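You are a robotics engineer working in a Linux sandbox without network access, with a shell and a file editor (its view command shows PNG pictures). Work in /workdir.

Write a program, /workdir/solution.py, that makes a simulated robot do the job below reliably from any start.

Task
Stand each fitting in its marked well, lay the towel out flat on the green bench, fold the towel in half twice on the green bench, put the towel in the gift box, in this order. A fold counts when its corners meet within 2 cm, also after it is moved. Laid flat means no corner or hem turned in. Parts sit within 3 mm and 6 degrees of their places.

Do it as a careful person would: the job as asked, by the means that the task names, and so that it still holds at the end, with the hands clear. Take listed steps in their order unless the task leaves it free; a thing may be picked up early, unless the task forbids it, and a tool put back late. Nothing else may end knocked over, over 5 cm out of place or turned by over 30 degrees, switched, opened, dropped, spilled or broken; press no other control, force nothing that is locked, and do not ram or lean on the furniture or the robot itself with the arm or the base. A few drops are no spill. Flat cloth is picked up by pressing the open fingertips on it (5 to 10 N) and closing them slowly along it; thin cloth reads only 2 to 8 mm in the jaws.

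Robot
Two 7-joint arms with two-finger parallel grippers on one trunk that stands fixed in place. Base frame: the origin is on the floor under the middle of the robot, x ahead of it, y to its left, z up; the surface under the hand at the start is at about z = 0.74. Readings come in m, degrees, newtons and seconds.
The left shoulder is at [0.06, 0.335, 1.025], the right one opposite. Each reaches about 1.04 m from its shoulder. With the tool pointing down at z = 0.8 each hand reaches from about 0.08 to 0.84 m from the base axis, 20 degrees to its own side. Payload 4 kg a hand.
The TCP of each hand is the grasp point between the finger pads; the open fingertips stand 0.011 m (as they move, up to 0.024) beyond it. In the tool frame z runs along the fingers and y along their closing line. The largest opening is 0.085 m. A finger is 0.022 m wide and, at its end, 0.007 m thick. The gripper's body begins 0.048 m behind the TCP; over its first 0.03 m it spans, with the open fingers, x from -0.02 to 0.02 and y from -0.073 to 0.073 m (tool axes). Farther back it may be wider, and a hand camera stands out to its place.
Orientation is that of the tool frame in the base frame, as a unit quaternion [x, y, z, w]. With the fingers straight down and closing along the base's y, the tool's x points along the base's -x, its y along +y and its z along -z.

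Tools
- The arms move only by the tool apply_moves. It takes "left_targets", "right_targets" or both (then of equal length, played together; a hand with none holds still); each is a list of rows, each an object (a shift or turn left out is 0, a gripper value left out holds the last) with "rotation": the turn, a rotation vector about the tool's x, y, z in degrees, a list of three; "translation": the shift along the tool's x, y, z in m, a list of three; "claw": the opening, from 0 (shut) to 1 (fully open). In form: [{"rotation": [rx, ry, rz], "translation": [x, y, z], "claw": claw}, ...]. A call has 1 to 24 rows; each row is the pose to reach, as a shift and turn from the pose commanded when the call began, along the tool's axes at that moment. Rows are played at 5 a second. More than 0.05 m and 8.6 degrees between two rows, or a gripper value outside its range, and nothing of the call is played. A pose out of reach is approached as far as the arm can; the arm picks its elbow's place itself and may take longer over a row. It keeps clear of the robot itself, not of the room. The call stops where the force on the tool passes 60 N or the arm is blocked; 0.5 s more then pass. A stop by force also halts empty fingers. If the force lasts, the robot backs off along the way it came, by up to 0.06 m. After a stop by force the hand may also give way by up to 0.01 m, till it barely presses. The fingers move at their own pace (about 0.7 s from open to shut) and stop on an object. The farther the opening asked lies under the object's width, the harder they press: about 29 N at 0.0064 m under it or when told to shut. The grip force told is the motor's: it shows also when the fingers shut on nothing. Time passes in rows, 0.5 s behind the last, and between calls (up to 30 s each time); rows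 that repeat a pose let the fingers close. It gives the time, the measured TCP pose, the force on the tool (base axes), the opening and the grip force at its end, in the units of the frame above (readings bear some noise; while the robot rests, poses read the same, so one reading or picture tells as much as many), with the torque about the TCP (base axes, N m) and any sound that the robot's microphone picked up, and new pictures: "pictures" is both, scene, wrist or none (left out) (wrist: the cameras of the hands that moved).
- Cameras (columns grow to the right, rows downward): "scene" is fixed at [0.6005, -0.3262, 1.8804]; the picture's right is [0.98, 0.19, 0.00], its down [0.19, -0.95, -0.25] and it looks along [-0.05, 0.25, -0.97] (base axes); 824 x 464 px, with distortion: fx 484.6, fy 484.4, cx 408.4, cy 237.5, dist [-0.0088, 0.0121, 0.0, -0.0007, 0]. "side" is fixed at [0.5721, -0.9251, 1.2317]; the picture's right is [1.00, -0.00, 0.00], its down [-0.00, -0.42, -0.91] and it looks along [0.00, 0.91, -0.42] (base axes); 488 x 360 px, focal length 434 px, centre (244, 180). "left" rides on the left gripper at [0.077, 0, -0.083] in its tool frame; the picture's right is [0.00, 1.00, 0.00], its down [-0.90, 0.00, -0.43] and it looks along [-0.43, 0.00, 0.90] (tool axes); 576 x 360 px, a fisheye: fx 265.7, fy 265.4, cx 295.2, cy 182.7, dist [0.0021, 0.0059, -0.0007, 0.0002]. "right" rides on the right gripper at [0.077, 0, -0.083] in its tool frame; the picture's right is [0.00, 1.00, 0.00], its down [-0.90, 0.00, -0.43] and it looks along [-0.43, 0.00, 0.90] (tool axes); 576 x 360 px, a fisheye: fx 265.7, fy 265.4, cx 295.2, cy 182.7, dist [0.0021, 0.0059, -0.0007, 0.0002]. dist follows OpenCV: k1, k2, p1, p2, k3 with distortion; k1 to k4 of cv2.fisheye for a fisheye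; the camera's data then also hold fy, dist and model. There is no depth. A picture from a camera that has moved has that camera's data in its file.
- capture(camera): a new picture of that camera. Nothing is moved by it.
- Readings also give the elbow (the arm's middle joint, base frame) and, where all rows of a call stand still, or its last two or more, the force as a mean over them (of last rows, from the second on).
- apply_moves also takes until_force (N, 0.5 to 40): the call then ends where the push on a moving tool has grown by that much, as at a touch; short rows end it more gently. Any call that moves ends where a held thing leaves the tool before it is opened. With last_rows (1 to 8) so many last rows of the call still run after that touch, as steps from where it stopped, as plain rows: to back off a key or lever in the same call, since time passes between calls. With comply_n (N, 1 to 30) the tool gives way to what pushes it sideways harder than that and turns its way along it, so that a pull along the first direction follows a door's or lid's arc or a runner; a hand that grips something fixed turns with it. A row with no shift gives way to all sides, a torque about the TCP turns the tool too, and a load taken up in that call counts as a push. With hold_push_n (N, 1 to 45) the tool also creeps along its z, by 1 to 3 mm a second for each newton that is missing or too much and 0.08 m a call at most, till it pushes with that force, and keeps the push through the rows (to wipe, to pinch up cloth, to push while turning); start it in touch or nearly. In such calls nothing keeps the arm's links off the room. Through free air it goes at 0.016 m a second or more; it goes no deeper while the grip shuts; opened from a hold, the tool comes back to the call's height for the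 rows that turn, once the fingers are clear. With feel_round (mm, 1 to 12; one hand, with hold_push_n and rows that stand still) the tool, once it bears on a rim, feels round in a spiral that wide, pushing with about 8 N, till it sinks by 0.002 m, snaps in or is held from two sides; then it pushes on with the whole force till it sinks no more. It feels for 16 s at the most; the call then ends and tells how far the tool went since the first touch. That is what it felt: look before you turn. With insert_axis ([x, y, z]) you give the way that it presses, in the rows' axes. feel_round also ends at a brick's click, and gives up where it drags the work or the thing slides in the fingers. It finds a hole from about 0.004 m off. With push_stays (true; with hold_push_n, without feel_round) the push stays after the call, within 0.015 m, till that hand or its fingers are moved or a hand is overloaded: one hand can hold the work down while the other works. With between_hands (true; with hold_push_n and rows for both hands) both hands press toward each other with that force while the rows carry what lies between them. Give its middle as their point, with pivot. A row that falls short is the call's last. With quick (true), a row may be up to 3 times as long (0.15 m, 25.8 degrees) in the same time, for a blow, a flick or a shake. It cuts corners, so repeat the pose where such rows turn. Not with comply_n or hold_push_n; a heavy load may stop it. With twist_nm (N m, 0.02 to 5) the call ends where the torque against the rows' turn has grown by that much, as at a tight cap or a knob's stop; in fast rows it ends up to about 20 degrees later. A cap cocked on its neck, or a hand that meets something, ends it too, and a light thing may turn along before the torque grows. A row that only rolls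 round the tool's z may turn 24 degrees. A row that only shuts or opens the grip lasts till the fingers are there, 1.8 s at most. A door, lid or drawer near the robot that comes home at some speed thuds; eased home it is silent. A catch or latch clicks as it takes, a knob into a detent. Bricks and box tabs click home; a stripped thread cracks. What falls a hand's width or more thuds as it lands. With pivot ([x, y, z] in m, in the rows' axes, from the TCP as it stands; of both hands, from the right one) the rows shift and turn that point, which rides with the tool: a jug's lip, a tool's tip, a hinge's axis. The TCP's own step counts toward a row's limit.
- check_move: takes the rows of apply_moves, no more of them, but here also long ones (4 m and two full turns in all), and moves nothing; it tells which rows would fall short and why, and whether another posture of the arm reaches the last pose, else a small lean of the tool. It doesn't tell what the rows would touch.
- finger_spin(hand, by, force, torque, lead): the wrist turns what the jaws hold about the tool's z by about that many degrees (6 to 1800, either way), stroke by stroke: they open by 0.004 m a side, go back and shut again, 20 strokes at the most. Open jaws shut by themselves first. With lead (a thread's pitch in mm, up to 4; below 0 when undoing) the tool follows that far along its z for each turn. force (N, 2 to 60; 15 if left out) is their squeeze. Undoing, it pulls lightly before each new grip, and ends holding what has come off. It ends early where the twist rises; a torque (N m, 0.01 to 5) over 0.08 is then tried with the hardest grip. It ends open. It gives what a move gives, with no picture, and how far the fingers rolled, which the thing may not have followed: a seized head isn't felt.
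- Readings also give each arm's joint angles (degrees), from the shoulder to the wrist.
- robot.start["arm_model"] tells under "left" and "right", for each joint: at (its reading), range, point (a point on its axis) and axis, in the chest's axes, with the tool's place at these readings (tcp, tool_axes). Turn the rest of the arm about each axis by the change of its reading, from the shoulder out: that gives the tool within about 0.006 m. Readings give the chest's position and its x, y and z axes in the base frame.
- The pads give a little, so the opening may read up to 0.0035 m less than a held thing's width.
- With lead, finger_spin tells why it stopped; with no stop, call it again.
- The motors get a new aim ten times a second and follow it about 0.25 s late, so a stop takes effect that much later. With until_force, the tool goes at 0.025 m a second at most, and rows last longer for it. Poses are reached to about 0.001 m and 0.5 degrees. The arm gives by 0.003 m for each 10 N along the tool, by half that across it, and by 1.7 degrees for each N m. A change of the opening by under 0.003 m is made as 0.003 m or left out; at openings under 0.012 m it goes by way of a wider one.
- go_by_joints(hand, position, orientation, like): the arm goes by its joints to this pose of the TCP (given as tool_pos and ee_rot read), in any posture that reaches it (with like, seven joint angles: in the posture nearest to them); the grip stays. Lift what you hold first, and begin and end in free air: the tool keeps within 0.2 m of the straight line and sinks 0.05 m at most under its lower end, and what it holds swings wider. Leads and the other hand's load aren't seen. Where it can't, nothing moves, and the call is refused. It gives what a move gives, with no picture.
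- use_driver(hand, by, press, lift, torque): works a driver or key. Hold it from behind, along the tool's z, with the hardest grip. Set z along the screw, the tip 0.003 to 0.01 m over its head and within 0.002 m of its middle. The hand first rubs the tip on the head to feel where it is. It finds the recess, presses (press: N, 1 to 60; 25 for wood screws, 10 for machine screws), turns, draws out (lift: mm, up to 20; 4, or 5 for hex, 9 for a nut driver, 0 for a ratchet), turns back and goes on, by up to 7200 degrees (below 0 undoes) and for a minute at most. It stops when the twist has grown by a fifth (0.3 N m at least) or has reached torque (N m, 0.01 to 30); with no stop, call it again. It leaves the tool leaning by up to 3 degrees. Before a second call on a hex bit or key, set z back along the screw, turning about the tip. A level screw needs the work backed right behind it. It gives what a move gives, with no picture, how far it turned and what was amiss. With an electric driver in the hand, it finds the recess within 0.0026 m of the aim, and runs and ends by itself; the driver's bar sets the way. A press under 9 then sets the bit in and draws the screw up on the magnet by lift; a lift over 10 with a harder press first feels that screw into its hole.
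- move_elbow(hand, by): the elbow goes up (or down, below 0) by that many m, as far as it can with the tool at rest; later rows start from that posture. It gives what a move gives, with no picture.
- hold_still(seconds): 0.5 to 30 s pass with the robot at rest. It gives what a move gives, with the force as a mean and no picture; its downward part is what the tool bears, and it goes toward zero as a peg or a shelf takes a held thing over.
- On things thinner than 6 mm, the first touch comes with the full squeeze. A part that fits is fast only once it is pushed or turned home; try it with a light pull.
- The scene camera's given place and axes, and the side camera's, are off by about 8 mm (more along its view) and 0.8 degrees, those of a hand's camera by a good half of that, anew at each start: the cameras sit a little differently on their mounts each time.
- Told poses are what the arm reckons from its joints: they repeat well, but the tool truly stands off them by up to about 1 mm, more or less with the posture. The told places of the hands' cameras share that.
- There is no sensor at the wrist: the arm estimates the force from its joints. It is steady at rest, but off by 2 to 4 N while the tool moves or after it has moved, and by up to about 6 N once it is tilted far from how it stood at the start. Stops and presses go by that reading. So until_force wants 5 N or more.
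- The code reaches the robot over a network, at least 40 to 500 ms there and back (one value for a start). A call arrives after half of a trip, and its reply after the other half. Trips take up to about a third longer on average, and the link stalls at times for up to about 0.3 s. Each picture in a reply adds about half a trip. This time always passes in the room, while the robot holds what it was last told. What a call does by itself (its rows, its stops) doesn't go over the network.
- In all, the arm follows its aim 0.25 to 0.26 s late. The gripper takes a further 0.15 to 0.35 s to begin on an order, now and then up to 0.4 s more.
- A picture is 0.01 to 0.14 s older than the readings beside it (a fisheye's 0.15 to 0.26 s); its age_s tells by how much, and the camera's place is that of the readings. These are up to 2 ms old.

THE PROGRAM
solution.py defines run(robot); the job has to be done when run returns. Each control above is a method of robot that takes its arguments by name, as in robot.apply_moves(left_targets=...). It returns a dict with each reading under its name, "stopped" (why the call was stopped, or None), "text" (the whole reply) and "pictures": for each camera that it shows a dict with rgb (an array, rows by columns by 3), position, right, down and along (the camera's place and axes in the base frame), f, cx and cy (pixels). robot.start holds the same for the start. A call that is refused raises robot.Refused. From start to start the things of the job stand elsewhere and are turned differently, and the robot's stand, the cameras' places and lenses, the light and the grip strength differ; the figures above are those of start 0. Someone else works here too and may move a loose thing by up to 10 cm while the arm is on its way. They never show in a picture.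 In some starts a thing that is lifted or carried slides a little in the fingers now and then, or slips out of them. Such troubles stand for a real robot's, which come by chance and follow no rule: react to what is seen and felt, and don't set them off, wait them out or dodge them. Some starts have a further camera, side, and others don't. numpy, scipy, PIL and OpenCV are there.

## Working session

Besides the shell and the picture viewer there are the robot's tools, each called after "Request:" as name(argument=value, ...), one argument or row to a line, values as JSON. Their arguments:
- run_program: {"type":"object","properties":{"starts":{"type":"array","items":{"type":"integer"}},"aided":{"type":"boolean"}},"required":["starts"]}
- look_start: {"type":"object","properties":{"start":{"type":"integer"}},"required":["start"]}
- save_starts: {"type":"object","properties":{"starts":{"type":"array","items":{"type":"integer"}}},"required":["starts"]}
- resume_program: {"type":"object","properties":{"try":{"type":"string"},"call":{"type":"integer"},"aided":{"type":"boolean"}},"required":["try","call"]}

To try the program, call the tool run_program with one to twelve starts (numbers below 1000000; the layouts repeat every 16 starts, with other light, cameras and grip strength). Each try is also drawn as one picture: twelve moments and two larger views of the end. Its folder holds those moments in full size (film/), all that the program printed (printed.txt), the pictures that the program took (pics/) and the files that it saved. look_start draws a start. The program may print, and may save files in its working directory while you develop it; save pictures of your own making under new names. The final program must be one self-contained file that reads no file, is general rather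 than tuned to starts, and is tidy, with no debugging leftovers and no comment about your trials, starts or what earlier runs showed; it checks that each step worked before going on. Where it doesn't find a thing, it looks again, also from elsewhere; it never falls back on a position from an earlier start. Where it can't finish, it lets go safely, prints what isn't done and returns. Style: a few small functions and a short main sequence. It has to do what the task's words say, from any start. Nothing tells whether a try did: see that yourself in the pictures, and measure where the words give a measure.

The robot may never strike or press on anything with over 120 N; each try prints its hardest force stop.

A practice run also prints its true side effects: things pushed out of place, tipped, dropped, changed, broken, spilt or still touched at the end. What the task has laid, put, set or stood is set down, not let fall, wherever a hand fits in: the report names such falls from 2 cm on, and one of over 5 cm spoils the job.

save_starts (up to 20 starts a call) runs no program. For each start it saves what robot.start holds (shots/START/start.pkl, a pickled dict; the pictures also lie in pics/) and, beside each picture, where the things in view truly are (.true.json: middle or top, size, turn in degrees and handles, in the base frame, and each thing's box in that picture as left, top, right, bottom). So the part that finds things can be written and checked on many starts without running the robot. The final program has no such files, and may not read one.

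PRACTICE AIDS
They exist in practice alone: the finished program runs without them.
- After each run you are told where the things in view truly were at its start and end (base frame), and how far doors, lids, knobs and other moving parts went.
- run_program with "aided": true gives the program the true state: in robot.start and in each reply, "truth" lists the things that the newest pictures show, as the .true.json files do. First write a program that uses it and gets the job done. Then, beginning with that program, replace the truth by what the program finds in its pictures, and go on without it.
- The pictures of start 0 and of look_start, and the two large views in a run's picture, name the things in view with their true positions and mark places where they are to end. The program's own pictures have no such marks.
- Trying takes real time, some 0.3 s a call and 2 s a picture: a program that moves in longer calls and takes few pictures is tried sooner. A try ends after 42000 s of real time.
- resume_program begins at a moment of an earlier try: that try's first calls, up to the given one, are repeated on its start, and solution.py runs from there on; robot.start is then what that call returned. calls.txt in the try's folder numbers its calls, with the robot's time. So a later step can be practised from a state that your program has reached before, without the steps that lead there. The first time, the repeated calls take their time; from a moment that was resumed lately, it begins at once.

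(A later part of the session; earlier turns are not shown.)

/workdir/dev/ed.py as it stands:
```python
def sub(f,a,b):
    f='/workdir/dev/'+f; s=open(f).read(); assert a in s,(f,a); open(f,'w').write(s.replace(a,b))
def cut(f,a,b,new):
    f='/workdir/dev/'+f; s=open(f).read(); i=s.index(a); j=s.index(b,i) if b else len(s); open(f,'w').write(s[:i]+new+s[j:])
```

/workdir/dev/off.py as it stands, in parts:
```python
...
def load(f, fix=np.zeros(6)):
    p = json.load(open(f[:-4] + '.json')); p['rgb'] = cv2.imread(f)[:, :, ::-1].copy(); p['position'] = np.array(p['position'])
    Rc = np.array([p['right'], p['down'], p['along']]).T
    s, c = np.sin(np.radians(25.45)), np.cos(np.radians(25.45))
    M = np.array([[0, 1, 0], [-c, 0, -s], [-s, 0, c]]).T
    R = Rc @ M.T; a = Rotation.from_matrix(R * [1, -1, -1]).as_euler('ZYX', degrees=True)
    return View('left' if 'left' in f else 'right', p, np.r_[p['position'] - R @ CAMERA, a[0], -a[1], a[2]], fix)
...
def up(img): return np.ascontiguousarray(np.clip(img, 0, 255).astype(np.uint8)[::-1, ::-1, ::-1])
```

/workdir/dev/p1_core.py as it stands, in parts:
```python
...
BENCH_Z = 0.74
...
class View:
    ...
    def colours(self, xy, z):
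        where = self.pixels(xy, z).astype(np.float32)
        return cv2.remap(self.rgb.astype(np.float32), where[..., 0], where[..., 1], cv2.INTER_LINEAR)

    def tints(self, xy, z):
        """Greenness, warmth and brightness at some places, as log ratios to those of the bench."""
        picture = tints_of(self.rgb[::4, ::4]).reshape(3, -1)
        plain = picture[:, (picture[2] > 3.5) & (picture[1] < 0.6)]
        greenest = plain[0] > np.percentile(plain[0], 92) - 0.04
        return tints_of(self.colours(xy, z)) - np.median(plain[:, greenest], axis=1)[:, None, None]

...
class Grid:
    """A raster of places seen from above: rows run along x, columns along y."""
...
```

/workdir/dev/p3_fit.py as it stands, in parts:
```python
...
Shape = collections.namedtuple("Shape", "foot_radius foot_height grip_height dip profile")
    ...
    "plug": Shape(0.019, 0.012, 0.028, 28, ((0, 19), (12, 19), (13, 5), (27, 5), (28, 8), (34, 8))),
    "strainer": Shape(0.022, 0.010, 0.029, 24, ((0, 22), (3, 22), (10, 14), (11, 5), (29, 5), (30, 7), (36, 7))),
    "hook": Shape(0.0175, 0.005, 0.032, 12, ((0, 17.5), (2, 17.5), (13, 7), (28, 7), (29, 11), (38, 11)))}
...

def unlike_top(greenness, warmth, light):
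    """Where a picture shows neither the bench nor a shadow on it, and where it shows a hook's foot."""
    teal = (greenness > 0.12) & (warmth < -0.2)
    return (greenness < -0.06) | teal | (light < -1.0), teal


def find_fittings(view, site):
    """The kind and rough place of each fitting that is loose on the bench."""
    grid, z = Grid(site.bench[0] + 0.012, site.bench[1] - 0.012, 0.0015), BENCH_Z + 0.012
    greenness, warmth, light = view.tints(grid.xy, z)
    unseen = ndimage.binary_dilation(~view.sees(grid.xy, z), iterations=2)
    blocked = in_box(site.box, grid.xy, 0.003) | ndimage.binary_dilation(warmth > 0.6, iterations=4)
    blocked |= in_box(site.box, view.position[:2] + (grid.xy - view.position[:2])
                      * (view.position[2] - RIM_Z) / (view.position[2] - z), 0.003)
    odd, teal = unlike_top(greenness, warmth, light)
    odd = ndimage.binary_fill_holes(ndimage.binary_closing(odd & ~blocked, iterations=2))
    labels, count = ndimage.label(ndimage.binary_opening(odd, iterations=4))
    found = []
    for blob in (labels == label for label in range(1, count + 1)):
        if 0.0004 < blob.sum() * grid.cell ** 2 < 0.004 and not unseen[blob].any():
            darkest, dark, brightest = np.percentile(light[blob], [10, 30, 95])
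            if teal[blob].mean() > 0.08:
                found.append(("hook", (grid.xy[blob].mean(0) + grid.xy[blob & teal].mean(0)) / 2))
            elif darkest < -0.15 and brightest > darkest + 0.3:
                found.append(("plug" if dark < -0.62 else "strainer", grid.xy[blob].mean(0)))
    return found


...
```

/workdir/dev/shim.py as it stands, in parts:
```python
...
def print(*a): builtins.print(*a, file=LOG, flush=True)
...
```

```bash
cd /workdir; cat dev/p6*.py dev/shim.py dev/e8.py dev/off.py dev/lg.sh dev/sm.sh dev/tops.py dev/zoom.py dev/ed.py
```

```text
# ---------------------------------------------------------------- laying flat, folding, boxing

def survey_towel(rig, site):
    """The towel's outline, with both hands out of the way."""
    rig.park("right")
    outline = scan(rig, "left", site, site.middle)
    show(rig, outline)
    return outline


def has_size(outline, size, under, over):
    """Whether an outline is a full rectangle of about some size."""
    if outline.area < 0.9 * size.prod():
        return False
    found = outline.rectangle()[2]
    return (found > size - under).all() and (found < size + over).all() and abs(outline.area / found.prod() - 1) < 0.05


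def is_flat(outline):
    return has_size(outline, TOWEL, (0.012, 0.022), 0.012) and sum(corner.clean for corner in outline.corners()) == 4


def pinch_tip(rig, hand, outline, tip):
    """Takes a narrow tip of the towel by closing across it."""
    inward = unit(outline.grid.xy[outline.mask & (norm(outline.grid.xy - tip) < 0.06)].mean(0) - tip)
    pose = pinch_pose(rig.arms[hand], tip + 0.028 * inward, along(bearing(inward) + 90))
    print('TIP', tip, inward, pose)
    pinch(rig, hand, pose, 0.07, 0.005 * inward)


def pinch_corner(rig, hand, corner, toward):
    """Takes a corner by a pleat across the edge that leads toward a place."""
    held, other = sorted(corner.edges, key=lambda edge: edge @ (corner.point - toward))
    pose = pinch_pose(rig.arms[hand], corner.point + 0.025 * held + 0.016 * other, held, 0)
    print('CORNER', hand, corner.point, held, other, pose)
    pinch(rig, hand, pose, 0.034, 0.015 * held)


def open_edge(outline, last):
    """The corners, by hand, of a long edge with no cloth over it, rather not the one laid last; or None."""
    found = []
    for corner, partner in itertools.permutations(outline.corners(), 2):
        line = partner.point - corner.point
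        edge = max(corner.edges, key=lambda way: way @ line)
        if corner.clean and 0.33 < norm(line) < 0.425 and abs(line[1]) > 0.24 and edge @ unit(line) > 0.9:
            seam = outline.seam(corner.point + 0.1 * edge, edge)
            print('EDGE?', corner.point, partner.point, round(partner.angle), partner.clean, 'seam %.0f' % (seam * 1e4))
            merit = norm(line) + 0.05 * partner.clean + 0.3 * abs(corner.point[0] + line[0] / 2 - last)
            found.append((merit + (seam > 0.0065), (corner, partner)[::-1 if line[1] > 0 else 1]))
    merit, pair = max(found, key=lambda entry: entry[0], default=(0, None))
    return dict(zip(HANDS, pair)) if merit > 1 else None


def spread_by_edge(rig, site, outline, corners):
    """Lifts the towel by the corners of a long edge and draws it out; gives where along x that edge ends."""
    square = [hand for hand, corner in corners.items() if corner.clean or 70 < corner.angle < 115]
    for hand, corner in corners.items():
        if hand in square:
            pinch_corner(rig, hand, corner, corners[OTHER[hand]].point)
        else:
            pinch_tip(rig, hand, outline, corner.point)
    left, right = (corner.point for corner in corners.values())
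    away = cross(left - right, outline.middle - right) > 0
    span = norm(rig.tip("left") - rig.tip("right"))
    if len(square) == 2:
        span = min(span + 0.025, TOWEL[1] - 0.082)
    print('EDGE', away, norm(rig.tip("left") - rig.tip("right")), span)
    end = site.middle + (0.15 if away else -0.135, 0)
    lay_between(rig, end, 0 if away else 180, 0.25, span)
    for hand, arm in rig.arms.items():
        if hand in square:
            unpinch(rig, hand, 0.04, (0, 0.02 * arm.side))
        else:
            release(rig, [hand])
    return end[0]


def spread_heap(rig, site, outline, attempt):
    """Hangs the towel from hand to hand till two opposite corners are held, and lays it down by them."""
    tips = sorted(outline.corners(), key=lambda c: c.angle / 3000 - norm(c.point - outline.middle) - 0.1 * c.clean)
    tips = [corner.point for corner in tips[:2]] + [outline.line[norm(outline.line - outline.middle).argmax()]]
    pinch_tip(rig, "left", outline, tips[attempt % len(tips)])
    hang(rig, site, "left")
    for turn, lower in enumerate(("right", "left") * 2):
        span = take_lowest(rig, lower) - 0.005
        print('SPAN', span)
        if span > 0.405 - 0.01 * turn or turn == 3:
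            break
        hand_over(rig, site, lower, span)
    places = half_level(rig, lower, span)
    carry(rig, {hand: reaching(arm, places[hand][:2], places[hand][2], arm.azimuth(places[hand]))
                for hand, arm in rig.arms.items()})
    lay_between(rig, site.middle + (0.13, -0.01), 0, 0.23, span, {"left": -35, "right": 35}, low=0.025)
    release(rig, HANDS)


def fetch_towel(rig, site):
    """Brings the towel back to the free part of the bench from wherever it lies."""
    rig.park("left")
    for spot in (site.box[:2], site.hanging, site.box[:2] + (0.25, 0)):
        outline = scan(rig, "right", site, spot)
        free = in_compartment(site.box, outline.grid.xy, -0.045) | ~in_box(site.box, outline.grid.xy, 0.045)
        depth = ndimage.distance_transform_edt(outline.mask) * outline.grid.cell * free
        if depth.max() > 0.01:
            place = outline.grid.place(np.unravel_index(depth.argmax(), depth.shape))
            pinch(rig, "right", pinch_pose(rig.arms["right"], place, along(90)), 0.07, np.zeros(2), 10)
            lay(rig, {"right": site.middle - (0.06, 0.05)}, along(180), 0.2, {"right": 45}, low=0.03, path=HIGH)
            release(rig, ["right"], 0.06)
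            return
    raise Mishap("the towel isn't in sight")


def recover(rig, site):
    """Sets down what the hands still hold, and opens them."""
    for hand in HANDS:
        if not holds(rig, [hand]):
            rig.stay([hand], OPEN)
            rig.lift([hand], max(0.9 - rig.tip(hand)[2], 0.0))
            rig.park(hand)
    held = [hand for hand in HANDS if holds(rig, [hand])]
    if held and max(rig.tip(hand)[2] for hand in held) > 0.8:
        span = norm(rig.tip("left") - rig.tip("right")) if len(held) > 1 else 0.0
        for z in (1.2, BENCH_Z + 0.04):
            rig.move({hand: reaching(rig.arms[hand], site.middle + (0, rig.arms[hand].side * span / 2), z,
                                     rig.arms[hand].azimuth(site.middle)) for hand in held})
    if held:
        release(rig, held)


def lay_flat(rig, site):
    """Spreads the towel till it lies flat; gives its outline."""
    relays, last = None, site.middle[0]
    for attempt in range(24):
        try:
            outline = survey_towel(rig, site)
            if is_flat(outline):
                return outline
            if rig.reply['clock'] > CUT: break
            if outline.area < 0.01 or in_box(site.box, outline.line, -0.01).any():
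                fetch_towel(rig, site)
                continue
            worth = relays == 0 or outline.area > 0.6 * TOWEL.prod() and (relays or 0) < 5
            corners = worth and open_edge(outline, last)
            if corners:
                relays = (relays or 0) + 1
                last = spread_by_edge(rig, site, outline, corners)
            else:
                relays = None
                spread_heap(rig, site, outline, attempt // 2)
                relays = 0
        except Mishap as e:
            print('MISHAP', e); snap(rig)
            recover(rig, site)
    raise Failed("the towel isn't flat")


def fold_lengthwise(rig, site, outline):
    """Lifts the towel by both ends of its long middle line and lays it down doubled."""
    centre, (across, length), _ = outline.rectangle()
    corners = np.array([corner.point for corner in outline.corners() if corner.clean])
    for hand, arm in rig.arms.items():
        outward = length * np.sign(length[1]) * arm.side
        end = corners[(corners - centre) @ outward > 0].mean(0) + 0.004 * across * np.sign(across[0])
        pinch(rig, hand, pinch_pose(arm, end - 0.022 * outward, along(bearing(across) + SKEW), -90), 0.04, 0.004 * outward)
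    span = norm(rig.tip("left") - rig.tip("right")) + 0.003
    lay_between(rig, site.middle - (0.06, 0), 180, 0.135, span)
    release(rig, HANDS, 0.03)


def pinch_end(rig, hand, outline, side, opening, step):
    """Takes all layers of the folded towel at its left or right end; gives the way out of that end."""
    centre, (_, length), size = outline.rectangle()
    outward = length * np.sign(length[1]) * side
    place = centre + (size[1] / 2 - opening / 2 + 0.008) * outward
    pinch(rig, hand, pinch_pose(rig.arms[hand], place, outward, 0), opening, -0.45 * opening * outward, 11, step)
    return outward


def fold_across(rig, site, outline):
    """Carries the left end of the doubled towel over to the right end."""
    outward = pinch_end(rig, "left", outline, 1, 0.06, 0.007)
    start = rig.pose("left")
    way = (2 * (outline.rectangle()[0] - rig.tip("left")[:2]) @ outward + 0.011) * outward
    snap(rig)
    arc = ((0.05, 0.03), (0.5, 0.125), (0.85, 0.065), (1, 0.016))
    carry(rig, {"left": [shifted(start, share * way, up) for share, up in arc]}, 0.02)
    snap(rig)
    rig.stay(["left"], 0.04)
    end = rig.pose("left")
    rig.move({"left": [shifted(end, -0.06 * outward, 0.003), shifted(end, -0.07 * outward, 0.08)]}, step=0.012)


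def box_towel(rig, site, outline):
    """Lifts the folded towel by its open end and lays it into the compartment."""
    follow_box(rig, site)
    pinch_end(rig, "right", outline, -1, 0.08, 0.013)
    snap(rig)
    way = along(site.box[2] + 180)
    end = on_box(site.box, COMPARTMENT - (0.035, 0))
    lay(rig, {"right": end}, way, 0.15, {"right": site.box[2] - 90}, low=0.022, path=OVER_RIM)
    rig.move({"right": [shifted(rig.pose("right"), 0.025 * share * way) for share in (0.3, 0.6, 1, 1)]}, [0.035, 0.05, 0.065])
    snap(rig)
    rig.lift(["right"], 0.09)


def folds_of(outline):
    """How often the towel is neatly folded, by its outline; None if it isn't."""
    if is_flat(outline):
        return 0
    for folds, size in enumerate((TOWEL / (2, 1), TOWEL / 2), 1):
        if has_size(outline, size, (0.01, 0.015), SLOP):
            return folds
    return None


def is_boxed(rig, site):
    rig.park("left")
    outline = scan(rig, "right", site, site.box[:2], 0.33)
    show(rig, outline)
    return folds_of(outline) == 2 and in_compartment(site.box, outline.line, 0.006).all()


def fold_and_box(rig, site, outline):
    """Folds the flat towel twice and puts it in the box; tells whether all of that worked."""
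    folds = 0
    for _ in range(8):
        try:
            (fold_lengthwise, fold_across, box_towel)[folds](rig, site, outline)
            if folds == 2:
                return is_boxed(rig, site)
        except Mishap as e:
            print('MISHAP', e); snap(rig)
            recover(rig, site)
        outline = survey_towel(rig, site); snap(rig)
        if folds_of(outline) not in (folds, folds + 1):
            return False
        folds = folds_of(outline)
        save_state(rig, 'fold%d' % folds, bench=site.bench, box=site.box)
    return False


# ---- development shim
import time, pickle, os, sys, builtins
np.set_printoptions(precision=4, suppress=True, linewidth=200)
LOG = open('log.txt', 'w')
def print(*a): builtins.print(*a, file=LOG, flush=True)
class Spy:
    def __init__(s, robot): s.r = robot; s.start = robot.start; s.Refused = robot.Refused; s.n = 0; s.log = []; s.truth = robot.start.get('truth'); s.lastT = None
    def __getattr__(s, name):
        f = getattr(s.r, name)
        def call(**kw):
            t = time.time(); s.n += 1
            try: L = f(**kw)
            except s.Refused as e: print(s.n, name, 'REFUSED', e); raise
            fr = sys._getframe(1); who = []
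            while fr and fr.f_code.co_name != 'run': who.append(fr.f_code.co_name); fr = fr.f_back
            who = [w for w in who if w not in ('move', 'stay')][:2]
            o = []
            for h in HANDS:
                if h + '_targets' in kw or kw.get('hand') == h:
                    a = Rotation.from_matrix(Rotation.from_quat(L[h + '_ee_rot']).as_matrix() * [1, -1, -1]).as_euler('ZYX', degrees=True) * [1, -1, 1]
                    o.append('%s %.4f %.4f %.4f h%.0f t%.0f r%.0f w%.1f F%.0f,%.0f,%.0f' % (h[0].upper(), *L[h + '_tool_pos'], *a, L[h + '_width'] * 1000, *L[h + '_ft_force']))
            print(s.n, '%.0fs(%.0f)' % (L.get('clock', 0), time.time() - t), '<'.join(who), *o, '!' + L['stopped'][15:75] if L['stopped'] else '', 'PIC' if L.get('pictures') else '')
            if 'feel_round' in kw: print('   ', L['text'].splitlines()[-2:])
            for c, p in (L.get('pictures') or {}).items():
                os.makedirs('v', exist_ok=True); cv2.imwrite('v/%03d_%s.png' % (s.n, c), p['rgb'][..., ::-1])
                import json; json.dump({k: np.array(v).tolist() for k, v in p.items() if k != 'rgb'}, open('v/%03d_%s.json' % (s.n, c), 'w'))
            if L.get('truth'):
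                s.truth = L['truth'] + [x for x in s.truth or [] if x['name'] not in [y['name'] for y in L['truth']]]
                for x in L['truth']:
                    if x['name'] == 'towel' and x['own_corners'] != s.lastT: s.lastT = x['own_corners']; print('      T', str(x['own_corners']).replace('0.', '.').replace(', ', ' '), x['lies_open'], x['top_z'])
            if name != 'capture': s.log.append((s.n, {k: v for k, v in L.items() if k not in ('pictures', 'text')}))
            return L
        return call
def begin(robot):
    spy = Spy(robot); rig = Rig(spy); return spy, rig
def save_state(rig, name, **kw):
    pickle.dump(dict(arms={h: a.__dict__ for h, a in rig.arms.items()}, fix=rig.camera_fix, heading=dict(rig.heading), call=rig.robot.n, reply={k: v for k, v in rig.reply.items() if k != 'pictures'}, **kw), open(name + '.pkl', 'wb'))
    print('STATE', name, rig.robot.n)
def resume(robot):
    import glob
    spy = Spy(robot); best = None
    r = robot.hold_still(seconds=0.5)
    for f in glob.glob('/workdir/runs/*/*.pkl'):
        if f.endswith('log.pkl'): continue
        s = pickle.load(open(f, 'rb'))
        if 'arms' not in s or 'box' not in s: continue
        d = abs(s['reply']['clock'] - r['clock']) / 100 + sum(np.abs(np.array(s['reply'][h + '_joint angles']) - r[h + '_joint angles']).sum() for h in HANDS)
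        if best is None or d < best[0]: best = d, f, s
    d, f, s = best; print('RESUME', f, d, r['clock'], s['reply']['clock'])
    rig = Rig.__new__(Rig); rig.robot = spy; rig.arms = {}
    for h in HANDS: rig.arms[h] = Arm.__new__(Arm); rig.arms[h].__dict__.update(s['arms'][h])
    rig.heading, rig.camera_fix = s['heading'], s['fix']; spy.n = s['call'] + 1; rig.note(r)
    return spy, rig, s['bench'], s['box'], os.path.basename(f)[:-4]
def snap(rig):
    for cam in ('scene', 'side'):
        try: rig.robot.capture(camera=cam)
        except rig.robot.Refused: pass
def show(rig, o):
    if o.area < .005: print('OUTLINE none'); return
    c, ax, size = o.rectangle()
    print('OUTLINE area %.3f' % (o.area / .108), 'c', c, 'ang %.0f' % wrap(bearing(ax[0]), 180), 'size', size, [(c.point.round(3).tolist(), round(c.angle), int(c.clean)) for c in o.corners()])
START = int(os.getcwd().split('start')[-1].split('_')[0])
CUT, SKEW, SLOP = 950, (0, 12)[START % 2], 0.03
def tip_one(rig, site, kind, tilt, turn):
    rig.park('left')
    known = find_fittings(rig.look_at('right', site.bench[0] + (0.68, 0.3) * np.ptp(site.bench, axis=0), 0.36), site)
    place = [xy for name, xy in known if name == kind][0]
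    hand, poses = pick_fitting(rig, site, kind, place, wells_of(site.box)[0])
    h = rig.pose(hand)[3]
    rig.move({hand: holding(kind, place, BENCH_Z + 0.03, h + turn, min(poses[0][4] + tilt, 80))})
    rig.stay([hand], 0.06); rig.lift([hand], 0.08)
    print('TIPPED', kind)
def run(robot):
    spy, rig = begin(robot)
    try:
        site = survey(rig)
        print('bench', site.bench.ravel(), 'box', site.box, 'fix', rig.camera_fix)
        if START % 16 not in (5, 11):
            for kind, turn in (('hook', (-30, 40, 0)[START % 3]), (('plug', 'strainer')[START // 2 % 2], (30, 0, -30)[START % 3])):
                try: tip_one(rig, site, kind, 60, turn)
                except (Mishap, IndexError) as e: print('TIPFAIL', e)
        try: stand_fittings(rig, site)
        except Failed as e: print('FAILED', e); builtins.print('FAILED', e)
        snap(rig)
        save_state(rig, 'fit', bench=site.bench, box=site.box)
        o = lay_flat(rig, site); snap(rig)
        save_state(rig, 'flat', bench=site.bench, box=site.box)
        print('RESULT', fold_and_box(rig, site, o))
        for hand in HANDS: rig.park(hand)
        snap(rig)
    except (Failed, Mishap) as e:
        builtins.print('FAILED', e); print('FAILED', e)
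    finally:
        pickle.dump(spy.log, open('log.pkl', 'wb'))
import json, glob, pickle, sys, os, time
for f in sorted(glob.glob('/workdir/dev/p[0-9]_*.py')): exec(compile(open(f).read(), f, 'exec'))
np.set_printoptions(precision=4, suppress=True, linewidth=200)
def load(f, fix=np.zeros(6)):
    p = json.load(open(f[:-4] + '.json')); p['rgb'] = cv2.imread(f)[:, :, ::-1].copy(); p['position'] = np.array(p['position'])
    Rc = np.array([p['right'], p['down'], p['along']]).T
    s, c = np.sin(np.radians(25.45)), np.cos(np.radians(25.45))
    M = np.array([[0, 1, 0], [-c, 0, -s], [-s, 0, c]]).T
    R = Rc @ M.T; a = Rotation.from_matrix(R * [1, -1, -1]).as_euler('ZYX', degrees=True)
    return View('left' if 'left' in f else 'right', p, np.r_[p['position'] - R @ CAMERA, a[0], -a[1], a[2]], fix)
def truth(st):
    T = {}
    for c in ('scene', 'left', 'right', 'side'):
        try: ts = json.load(open(f'/workdir/shots/{st%16}/pics/000_{c}.true.json'))['things']
        except FileNotFoundError: continue
        for t in ts:
            k = t['name'] + ('_top' if 'top' in t else ''); p = tuple(t.get('centre', t.get('top'))[:2])
            if p not in T.setdefault(k, []): T[k].append(p)
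    return {k: np.array(v) for k, v in T.items()}
def up(img): return np.ascontiguousarray(np.clip(img, 0, 255).astype(np.uint8)[::-1, ::-1, ::-1])
#!/bin/bash
# usage: lg.sh dir [from-pattern]
awk -v p="${2:-STATE fit}" 'f{print} index($0,p){f=1}' $1/log.txt | grep -v 'travel<\|set_posture\|look<\|snap' | sed 's/array//g; s/np.float64//g; s/(right hand)//; s/(left hand)//; s/ 0\./ ./g; s/-0\./-./g' | cut -c1-${3:-170}
#!/bin/bash
for d in "$@"; do echo -n "== ${d##*start}: "; grep -E 'MISHAP|SPAN|OUTLINE|STATE|TIP|CORNER|REFUSED|held thing left' $d/log.txt | awk '{ if ($1=="OUTLINE") printf "%s ", substr($3,2,3); else if ($1=="SPAN") printf "S%.2f ", $2; else if ($1=="MISHAP") printf "[%s] ", substr($0,8); else if ($1=="STATE") printf "<%s %s> ", $2,$3; else if (index($0,"held thing")) printf "{slip %s %s} ",$1,$3; else printf "%s ", substr($1,1,1)} END {print ""}'; done
exec(open('/workdir/dev/off.py').read())
# usage: tops.py out cols rundir...   top-down pictures of every scan
out,cols=sys.argv[1],int(sys.argv[2]); ims=[]
for d in sys.argv[3:]:
    L=open(d+'/log.txt').read().splitlines(); last=[]
    st=int(d.rstrip('/').split('start')[-1].split('_')[0]); T=truth(st); tb=T['green bench_top'][0]
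    g=Grid((tb[0]-.33,tb[1]-.16),(tb[0]+.24,tb[1]+.47),.0021)
    for l in L:
        if 'PIC' in l and 'look' in l: last.append(int(l.split()[0]))
        if l.startswith('OUTLINE'):
            V=[load(glob.glob(d+'/v/%03d_*t.png'%n)[0]) for n in last[-2:]]
            im=V[0].colours(g.xy,CLOTH_Z); s=V[1].sees(g.xy,CLOTH_Z)&~V[0].sees(g.xy,CLOTH_Z); im[s]=V[1].colours(g.xy,CLOTH_Z)[s]
            im=up(im*1.15); cv2.putText(im,'%d:%d'%(st,last[-1]),(3,14),0,.5,(255,255,255),1); ims.append(im)
h,w=np.min([i.shape[:2] for i in ims],0); M=np.zeros((h*((len(ims)+cols-1)//cols),w*cols,3),np.uint8)
for k,i in enumerate(ims): M[k//cols*h:k//cols*h+h,k%cols*w:k%cols*w+w]=i[:h,:w]
cv2.imwrite(out,M)
exec(open('/workdir/dev/off.py').read())
# usage: zoom.py out cols half  dir:call:x:y ...
out,cols,half=sys.argv[1],int(sys.argv[2]),float(sys.argv[3]); ims=[]
for a in sys.argv[4:]:
    d,n,x,y=a.split(':'); v=load(glob.glob('/workdir/runs/%s/v/%03d_*t.png'%(d,int(n)))[0]); c=np.array([float(x),float(y)])
    im=up(v.colours(Grid(c-half,c+half,half/150).xy,CLOTH_Z)*1.15)[:300,:300].copy(); cv2.putText(im,d[9:]+':'+n,(3,14),0,.5,(255,255,255),1); ims.append(im)
M=np.zeros((300*((len(ims)+cols-1)//cols),300*cols,3),np.uint8)
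for k,i in enumerate(ims): M[k//cols*300:k//cols*300+300,k%cols*300:k%cols*300+300]=i
cv2.imwrite(out,M)
def sub(f,a,b):
    f='/workdir/dev/'+f; s=open(f).read(); assert a in s,(f,a); open(f,'w').write(s.replace(a,b))
def cut(f,a,b,new):
    f='/workdir/dev/'+f; s=open(f).read(); i=s.index(a); j=s.index(b,i) if b else len(s); open(f,'w').write(s[:i]+new+s[j:])
```

```bash
cd /workdir; ls runs | tail -14; for s in 5 10; do echo == $s; grep -n -E 'HEAD|KNOWN|MISHAP|TIP|FAILED|STATE fit' runs/011_start$s/log.txt | sed 's/array//g' | cut -c1-220 | head -24; done; cat runs/011_start5/printed.txt | tail -20
```

```text
009_start1
010_start7
011_start0
011_start10
011_start11
011_start12
011_start13
011_start2
011_start3
011_start4
011_start5
011_start6
011_start7
011_start9
== 5
26:KNOWN [('plug', ([ 0.5705, -0.1155])), ('strainer', ([ 0.64  , -0.3561])), ('hook', ([ 0.6739, -0.0746]))]
55:MISHAP the strainer wasn't picked up
58:KNOWN [('hook', ([ 0.5817, -0.2943])), ('hook', ([ 0.6693, -0.0831]))]
62:KNOWN [('hook', ([ 0.5804, -0.2758])), ('hook', ([ 0.6716, -0.0675]))]
65:KNOWN []
69:KNOWN [('hook', ([ 0.6736, -0.0747]))]
72:KNOWN [('hook', ([ 0.5815, -0.2947])), ('hook', ([ 0.6694, -0.0832]))]
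76:KNOWN [('hook', ([ 0.5803, -0.2756])), ('hook', ([ 0.6717, -0.067 ]))]
79:KNOWN []
83:KNOWN [('hook', ([ 0.6736, -0.0748]))]
86:KNOWN [('hook', ([ 0.5814, -0.2949])), ('hook', ([ 0.6692, -0.0834]))]
90:KNOWN [('hook', ([ 0.5802, -0.2758])), ('hook', ([ 0.6716, -0.0674]))]
93:KNOWN []
97:KNOWN [('hook', ([ 0.6739, -0.0747]))]
100:KNOWN [('hook', ([ 0.5813, -0.2944])), ('hook', ([ 0.6688, -0.0832]))]
104:KNOWN [('hook', ([ 0.5802, -0.2756])), ('hook', ([ 0.6715, -0.0673]))]
107:KNOWN []
111:KNOWN [('hook', ([ 0.6738, -0.0747]))]
114:KNOWN [('hook', ([ 0.5813, -0.2942])), ('hook', ([ 0.6691, -0.083 ]))]
118:KNOWN [('hook', ([ 0.5801, -0.2756])), ('hook', ([ 0.6716, -0.0674]))]
121:KNOWN []
122:FAILED the strainer isn't in its well
125:STATE fit 99
131:TIP [0.5669 0.0562] [-0.9961  0.0882] [ 0.539   0.0586  0.763  -5.0609  0.      0.    ]
== 10
34:TIPFAIL a move would leave an arm no room
47:TIPPED strainer
50:KNOWN [('hook', ([ 0.7454, -0.2106])), ('hook', ([ 0.7963, -0.1344]))]
53:KNOWN [('plug', ([ 0.6219, -0.223 ])), ('plug', ([0.6752, 0.0468])), ('hook', ([ 0.7421, -0.2157]))]
74:KNOWN [('hook', ([ 0.7435, -0.1997])), ('hook', ([ 0.7956, -0.1373]))]
77:KNOWN []
82:KNOWN [('hook', ([ 0.7453, -0.2101])), ('hook', ([ 0.7961, -0.1347]))]
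85:KNOWN [('plug', ([0.6739, 0.0467])), ('hook', ([ 0.7422, -0.2158]))]
89:KNOWN [('hook', ([ 0.7433, -0.1997])), ('hook', ([ 0.7952, -0.1369]))]
92:KNOWN []
96:KNOWN [('hook', ([ 0.7456, -0.2104])), ('hook', ([ 0.7962, -0.1345]))]
99:KNOWN [('plug', ([0.674 , 0.0476])), ('hook', ([ 0.7426, -0.2158]))]
103:KNOWN [('hook', ([ 0.7433, -0.1995])), ('hook', ([ 0.7954, -0.137 ]))]
106:KNOWN []
110:KNOWN [('hook', ([ 0.7455, -0.2102])), ('hook', ([ 0.7965, -0.1345]))]
113:KNOWN [('plug', ([0.6747, 0.0471])), ('hook', ([ 0.7422, -0.2157]))]
117:KNOWN [('hook', ([ 0.7432, -0.1991])), ('hook', ([ 0.7951, -0.1365]))]
120:KNOWN []
124:KNOWN [('hook', ([ 0.7455, -0.2099])), ('hook', ([ 0.796 , -0.1346]))]
127:KNOWN [('plug', ([0.6684, 0.0331])), ('strainer', ([0.6798, 0.058 ])), ('hook', ([ 0.7424, -0.2159]))]
130:MISHAP the strainer wasn't picked up
134:KNOWN [('hook', ([ 0.7433, -0.1996])), ('hook', ([ 0.7957, -0.1371]))]
137:KNOWN []
141:KNOWN [('hook', ([ 0.7452, -0.2102])), ('hook', ([ 0.7958, -0.1344]))]
FAILED the strainer isn't in its well
FAILED the towel isn't flat
```

```bash
cd /workdir; sed -n 24,66p runs/011_start5/log.txt | sed 's/array//g' | cut -c1-170; echo; sed -n 124,131p runs/011_start10/log.txt | cut -c1-170; ls runs/011_start5 runs/011_start5/v | head -60
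```

```text
22 60s(7) travel<look_at R 0.5428 -0.1859 0.9911 h17 t25 r0 w85.1 F-2,-0,1  
23 61s(3) look<look_at R 0.5423 -0.1857 0.9911 h17 t25 r-0 w85.1 F-2,-0,1  PIC
KNOWN [('plug', ([ 0.5705, -0.1155])), ('strainer', ([ 0.64  , -0.3561])), ('hook', ([ 0.6739, -0.0746]))]
24 64s(7) travel<pick_fitting R 0.5567 -0.1220 0.8081 h23 t35 r-0 w85.1 F-3,-2,2  
25 69s(8) set_posture<travel R 0.5563 -0.1215 0.8084 h23 t35 r0 w85.1 F-2,-1,3  
26 70s(4) look<pick_fitting R 0.5560 -0.1216 0.8082 h23 t35 r0 w85.1 F-3,-1,2  PIC
27 72s(5) grip_head<pick_fitting R 0.5610 -0.1195 0.8114 h23 t35 r-0 w42.4 F-3,0,2  
28 74s(5) grip_head<pick_fitting R 0.5605 -0.1196 0.7821 h23 t35 r-0 w42.4 F-2,-1,2  
29 74s(3) grip_head<pick_fitting R 0.5605 -0.1196 0.7821 h23 t35 r-0 w42.4 F-2,-1,3  
30 77s(6) grip_head<pick_fitting R 0.5605 -0.1196 0.7822 h23 t35 r-0 w16.0 F-1,-1,3  
31 78s(4) pick_fitting<stand_fitting R 0.5612 -0.1206 0.8282 h23 t35 r0 w16.0 F-2,-1,2  
32 83s(17) stand_fitting<stand_fittings R 0.2656 -0.3456 0.8267 h104 t35 r0 w15.6 F0,-2,3  
33 84s(5) look<stand_fitting R 0.2657 -0.3458 0.8268 h104 t35 r0 w15.6 F0,-1,3  PIC
well [ 0.1896 -0.6203]
34 86s(4) stand_fitting<stand_fittings R 0.2552 -0.2977 0.8288 h103 t35 r0 w15.6 F-1,-2,2  
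35 87s(4) seat_fitting<stand_fitting R 0.2546 -0.2974 0.7987 h104 t35 r0 w15.6 F-0,-0,2  
36 88s(3) seat_fitting<stand_fitting R 0.2546 -0.2986 0.7981 h104 t35 r-0 w15.6 F-1,-0,2  
37 90s(8) seat_fitting<stand_fitting R 0.2553 -0.2978 0.7855 h103 t35 r0 w16.0 F1,-0,4 !8 (right hand): the force on the tool changed by as much as  
38 92s(4) let_go<stand_fitting R 0.2553 -0.2978 0.7855 h103 t35 r0 w24.3 F0,0,4  
39 93s(2) lift<let_go R 0.2541 -0.2981 0.8456 h103 t35 r-0 w24.3 F-1,-1,2  
40 97s(11) travel<pick_fitting R 0.6063 -0.3539 0.8112 h-2 t25 r0 w85.1 F-2,0,2  
41 98s(4) look<pick_fitting R 0.6062 -0.3538 0.8114 h-2 t25 r0 w85.1 F-2,0,2  PIC
42 100s(5) grip_head<pick_fitting R 0.6355 -0.3585 0.8144 h-2 t25 r0 w42.0 F-2,-0,2  
43 102s(4) grip_head<pick_fitting R 0.6351 -0.3570 0.7839 h-2 t25 r0 w42.0 F-3,0,2  
44 103s(2) grip_head<pick_fitting R 0.6354 -0.3583 0.7842 h-2 t24 r-1 w42.0 F-3,0,2  
45 105s(6) grip_head<pick_fitting R 0.6357 -0.3583 0.7853 h-2 t25 r-1 w13.7 F-2,0,4  
46 107s(6) pick_fitting<stand_fitting R 0.6351 -0.3579 0.8303 h-2 t25 r0 w0.0 F-2,-1,2 !4 (right hand): the held thing left the tool; the commanded  
47 109s(4) let_go<pick_fitting R 0.6350 -0.3578 0.8301 h-2 t25 r0 w19.9 F-2,-1,2  
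48 110s(3) lift<let_go R 0.6352 -0.3580 0.8912 h-2 t25 r0 w19.9 F-2,-1,1  
49 112s(4) travel<pick_fitting R 0.6071 -0.3561 0.8113 h-2 t25 r0 w85.1 F-2,-1,2  
50 113s(3) look<pick_fitting R 0.6072 -0.3562 0.8115 h-2 t25 r0 w85.1 F-2,-1,2  PIC
MISHAP the strainer wasn't picked up
51 116s(6) travel<look_at R 0.3967 -0.3561 0.9909 h-4 t25 r-0 w85.1 F-1,-1,2  
52 117s(4) look<look_at R 0.3971 -0.3561 0.9908 h-4 t25 r-0 w85.1 F-1,-1,2  PIC
KNOWN [('hook', ([ 0.5817, -0.2943])), ('hook', ([ 0.6693, -0.0831]))]
53 119s(3) travel<park R 0.4156 -0.3613 1.0730 h-0 t10 r0 w85.1 F-1,-0,2  
54 121s(5) travel<look_at L 0.4951 0.1378 0.9909 h-24 t25 r-0 w85.1 F1,-1,0  
55 122s(3) look<look_at L 0.4954 0.1384 0.9917 h-24 t25 r-0 w85.1 F1,-1,0  PIC
KNOWN [('hook', ([ 0.5804, -0.2758])), ('hook', ([ 0.6716, -0.0675]))]
56 124s(5) travel<look_at L 0.3515 0.1214 0.9979 h-36 t15 r0 w85.1 F0,-2,1  
57 125s(3) look<look_at L 0.3515 0.1213 0.9980 h-36 t15 r-0 w85.1 F1,-2,1  PIC
KNOWN []
58 127s(4) travel<park L 0.3390 0.3604 1.1040 h0 t0 r-0 w85.1 F0,-2,-1  

KNOWN [('hook', array([ 0.7455, -0.2099])), ('hook', array([ 0.796 , -0.1346]))]
103 206s(4) travel<look_at R 0.4996 -0.2701 0.9933 h9 t25 r0 w84.9 F-2,1,1  
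104 207s(3) look<look_at R 0.5001 -0.2697 0.9932 h9 t25 r-0 w84.9 F-2,2,1  PIC
KNOWN [('plug', array([0.6684, 0.0331])), ('strainer', array([0.6798, 0.058 ])), ('hook', array([ 0.7424, -0.2159]))]
105 211s(6) travel<pick_fitting R 0.6358 0.0286 0.8199 h32 t15 r0 w84.9 F-3,1,-1  
106 212s(5) look<pick_fitting R 0.6348 0.0305 0.8192 h32 t15 r0 w84.9 F-2,1,0  PIC
MISHAP the strainer wasn't picked up
107 217s(7) travel<park R 0.4172 -0.3602 1.0734 h0 t10 r-0 w84.9 F-2,1,0  
runs/011_start5:
calls.txt
film
film.png
fit.pkl
log.pkl
log.txt
pics
printed.txt
solution.py
v

runs/011_start5/v:
003_left.json
003_left.png
004_right.json
004_right.png
006_right.json
006_right.png
009_left.json
009_left.png
012_left.json
012_left.png
016_right.json
016_right.png
018_right.json
018_right.png
021_right.json
021_right.png
023_right.json
023_right.png
026_right.json
026_right.png
033_right.json
033_right.png
041_right.json
041_right.png
050_right.json
050_right.png
052_right.json
052_right.png
055_left.json
055_left.png
057_left.json
057_left.png
060_right.json
060_right.png
062_right.json
062_right.png
065_left.json
065_left.png
067_left.json
067_left.png
070_right.json
070_right.png
072_right.json
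072_right.png
075_left.json
075_left.png
077_left.json
```

```bash
cd /workdir; cat > /tmp/a1.py <<'E'
exec(open('/workdir/dev/off.py').read())
ims=[]
for f in ['011_start5/v/041_right','011_start5/v/050_right','011_start5/v/052_right','011_start10/v/104_right','011_start10/v/106_right','011_start5/v/023_right']:
    ims.append(cv2.imread('/workdir/runs/'+f+'.png'))
cv2.imwrite('/tmp/o.png',np.vstack([np.hstack(ims[:3]),np.hstack(ims[3:])]))
E
python3 /tmp/a1.py
```

```text
(no output)
```

View /tmp/o.png

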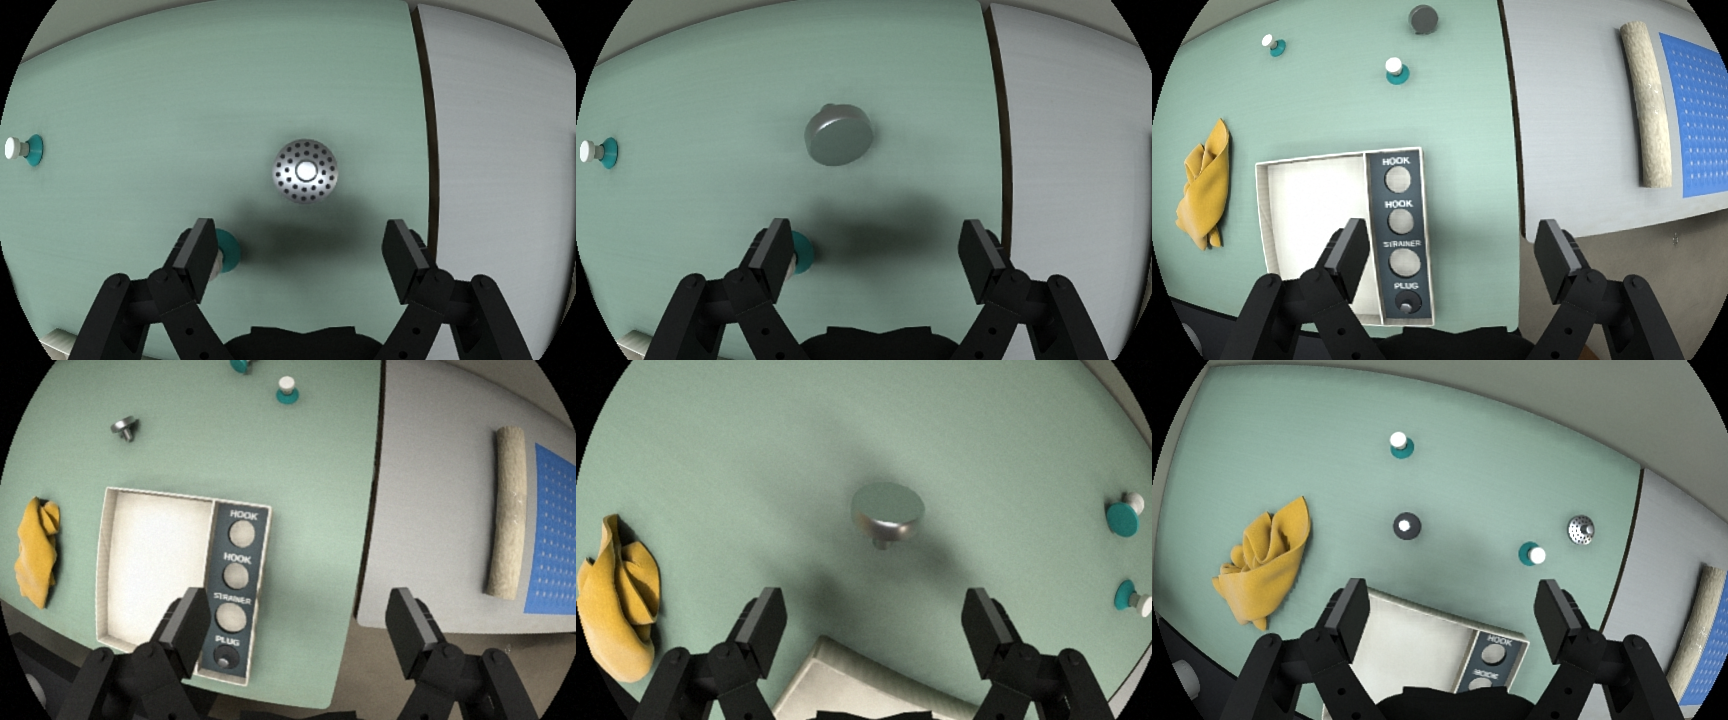

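```bash
cd /workdir; cat > /tmp/a1.py <<'E'
exec(open('/workdir/dev/off.py').read())
ims=[]
for st,calls in ((5,(41,50,52,55,60)),(10,(104,106,))):
    log=pickle.load(open(f'/workdir/runs/011_start{st}/log.pkl','rb'))
    for n,L in log:
        if n in calls:
            for t in L.get('truth') or []:
                if 'strainer' in t['name']: print(st,n,t)
E
python3 /tmp/a1.py; grep -n -E 'HEAD strainer|TIPPED strainer' runs/011_*/log.txt runs/00*/log.txt | cut -c1-160;  python3 dev/zoom.py /tmp/o.png 5 0.05 011_start5:41:.645:-.358 011_start5:50:.665:-.35 011_start5:52:.665:-.35 011_start5:55:.665:-.35 011_start5:60:.665:-.35 011_start10:104:.675:.047 011_start10:106:.675:.047
```

```text
5 41 {'name': 'drain strainer', 'centre': [0.643, -0.358, 0.758], 'size': [0.044, 0.044, 0.036], 'yaw': -65.0, 'tilt': 0, 'foot_top_z': [0.74, 0.776]}
5 50 {'name': 'drain strainer', 'centre': [0.675, -0.331, 0.755], 'size': [0.044, 0.044, 0.036], 'yaw': -57.0, 'tilt': 124, 'foot_top_z': [0.722, 0.788]}
5 52 {'name': 'drain strainer', 'centre': [0.675, -0.331, 0.755], 'size': [0.044, 0.044, 0.036], 'yaw': -57.0, 'tilt': 124, 'foot_top_z': [0.722, 0.788]}
5 55 {'name': 'drain strainer', 'centre': [0.675, -0.331, 0.755], 'size': [0.044, 0.044, 0.036], 'yaw': -57.0, 'tilt': 124, 'foot_top_z': [0.722, 0.788]}
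5 60 {'name': 'drain strainer', 'centre': [0.675, -0.331, 0.755], 'size': [0.044, 0.044, 0.036], 'yaw': -57.0, 'tilt': 124, 'foot_top_z': [0.722, 0.788]}
10 104 {'name': 'drain strainer', 'centre': [0.668, 0.041, 0.755], 'size': [0.044, 0.044, 0.036], 'yaw': -51.0, 'tilt': 124, 'foot_top_z': [0.721, 0.789]}
10 106 {'name': 'drain strainer', 'centre': [0.668, 0.041, 0.755], 'size': [0.044, 0.044, 0.036], 'yaw': -51.0, 'tilt': 124, 'foot_top_z': [0.721, 0.789]}
runs/011_start10/log.txt:47:TIPPED strainer
runs/011_start2/log.txt:52:TIPPED strainer
runs/011_start3/log.txt:51:TIPPED strainer
runs/011_start6/log.txt:51:TIPPED strainer
runs/011_start7/log.txt:50:TIPPED strainer
```

View /tmp/o.png

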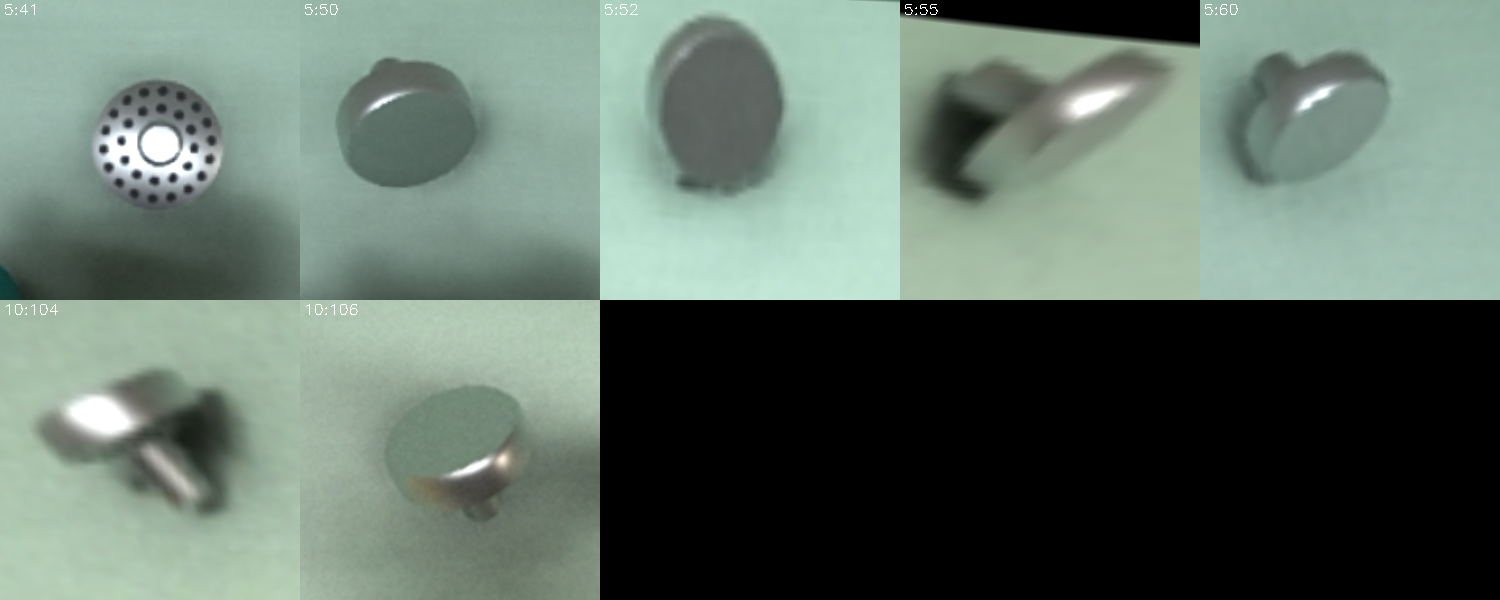

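```bash
cd /workdir; cat > /tmp/e.py <<'E'
exec(open('/workdir/dev/ed.py').read())
sub('p3_fit.py','''Shape(0.022, 0.010, 0.029, 24, ((0, 22), (3, 22), (10, 14), (11, 5), (29, 5), (30, 7), (36, 7)))''','''Shape(0.022, 0.010, 0.029, 34, ((0, 22), (11, 22), (12, 5), (29, 5), (30, 7), (36, 7)))''')
cut('p3_fit.py','def unlike_top','def find_fittings','''def unlike_top(greenness, warmth, light, cell):
    """Where a picture shows neither the bench nor a soft shadow on it, and where it shows a hook's foot."""
    teal = (greenness > 0.12) & (warmth < -0.2)
    sharp = ndimage.gaussian_gradient_magnitude(light - ndimage.gaussian_filter(light, 0.004 / cell), 0.0012 / cell) > SHARP * cell
    return (greenness < -0.06) | teal | (light < -1.0), sharp, teal


''')
E
cat > /tmp/a2.py <<'E'
exec(open('/workdir/dev/off.py').read())
ims=[]
for d,n,x,y in [(5,41,.645,-.358),(5,50,.665,-.35),(5,52,.665,-.35),(5,60,.665,-.35),(10,104,.675,.047),(10,106,.675,.047)]:
    v=load(glob.glob('/workdir/runs/011_start%d/v/%03d_*t.png'%(d,n))[0]); c=np.array([x,y]); g=Grid(c-.1,c+.1,.0015)
    G,W,L=v.tints(g.xy,BENCH_Z+.012)
    gm=ndimage.gaussian_gradient_magnitude(L,1.0)
    bg=ndimage.median_filter(L,41)
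    rows=[np.dstack([a]*3) for a in (128+G*600,128+W*300,gm*4000,128+(L-bg)*300)]
    ims.append(np.vstack([cv2.resize(up(a),None,fx=1.7,fy=1.7) for a in [v.colours(g.xy,BENCH_Z+.012)]+rows[:1]+rows[2:]]))
cv2.imwrite('/tmp/o.png',np.hstack([i[:900,:225] for i in ims]))
E
python3 /tmp/a2.py
```

```text
(no output)
```

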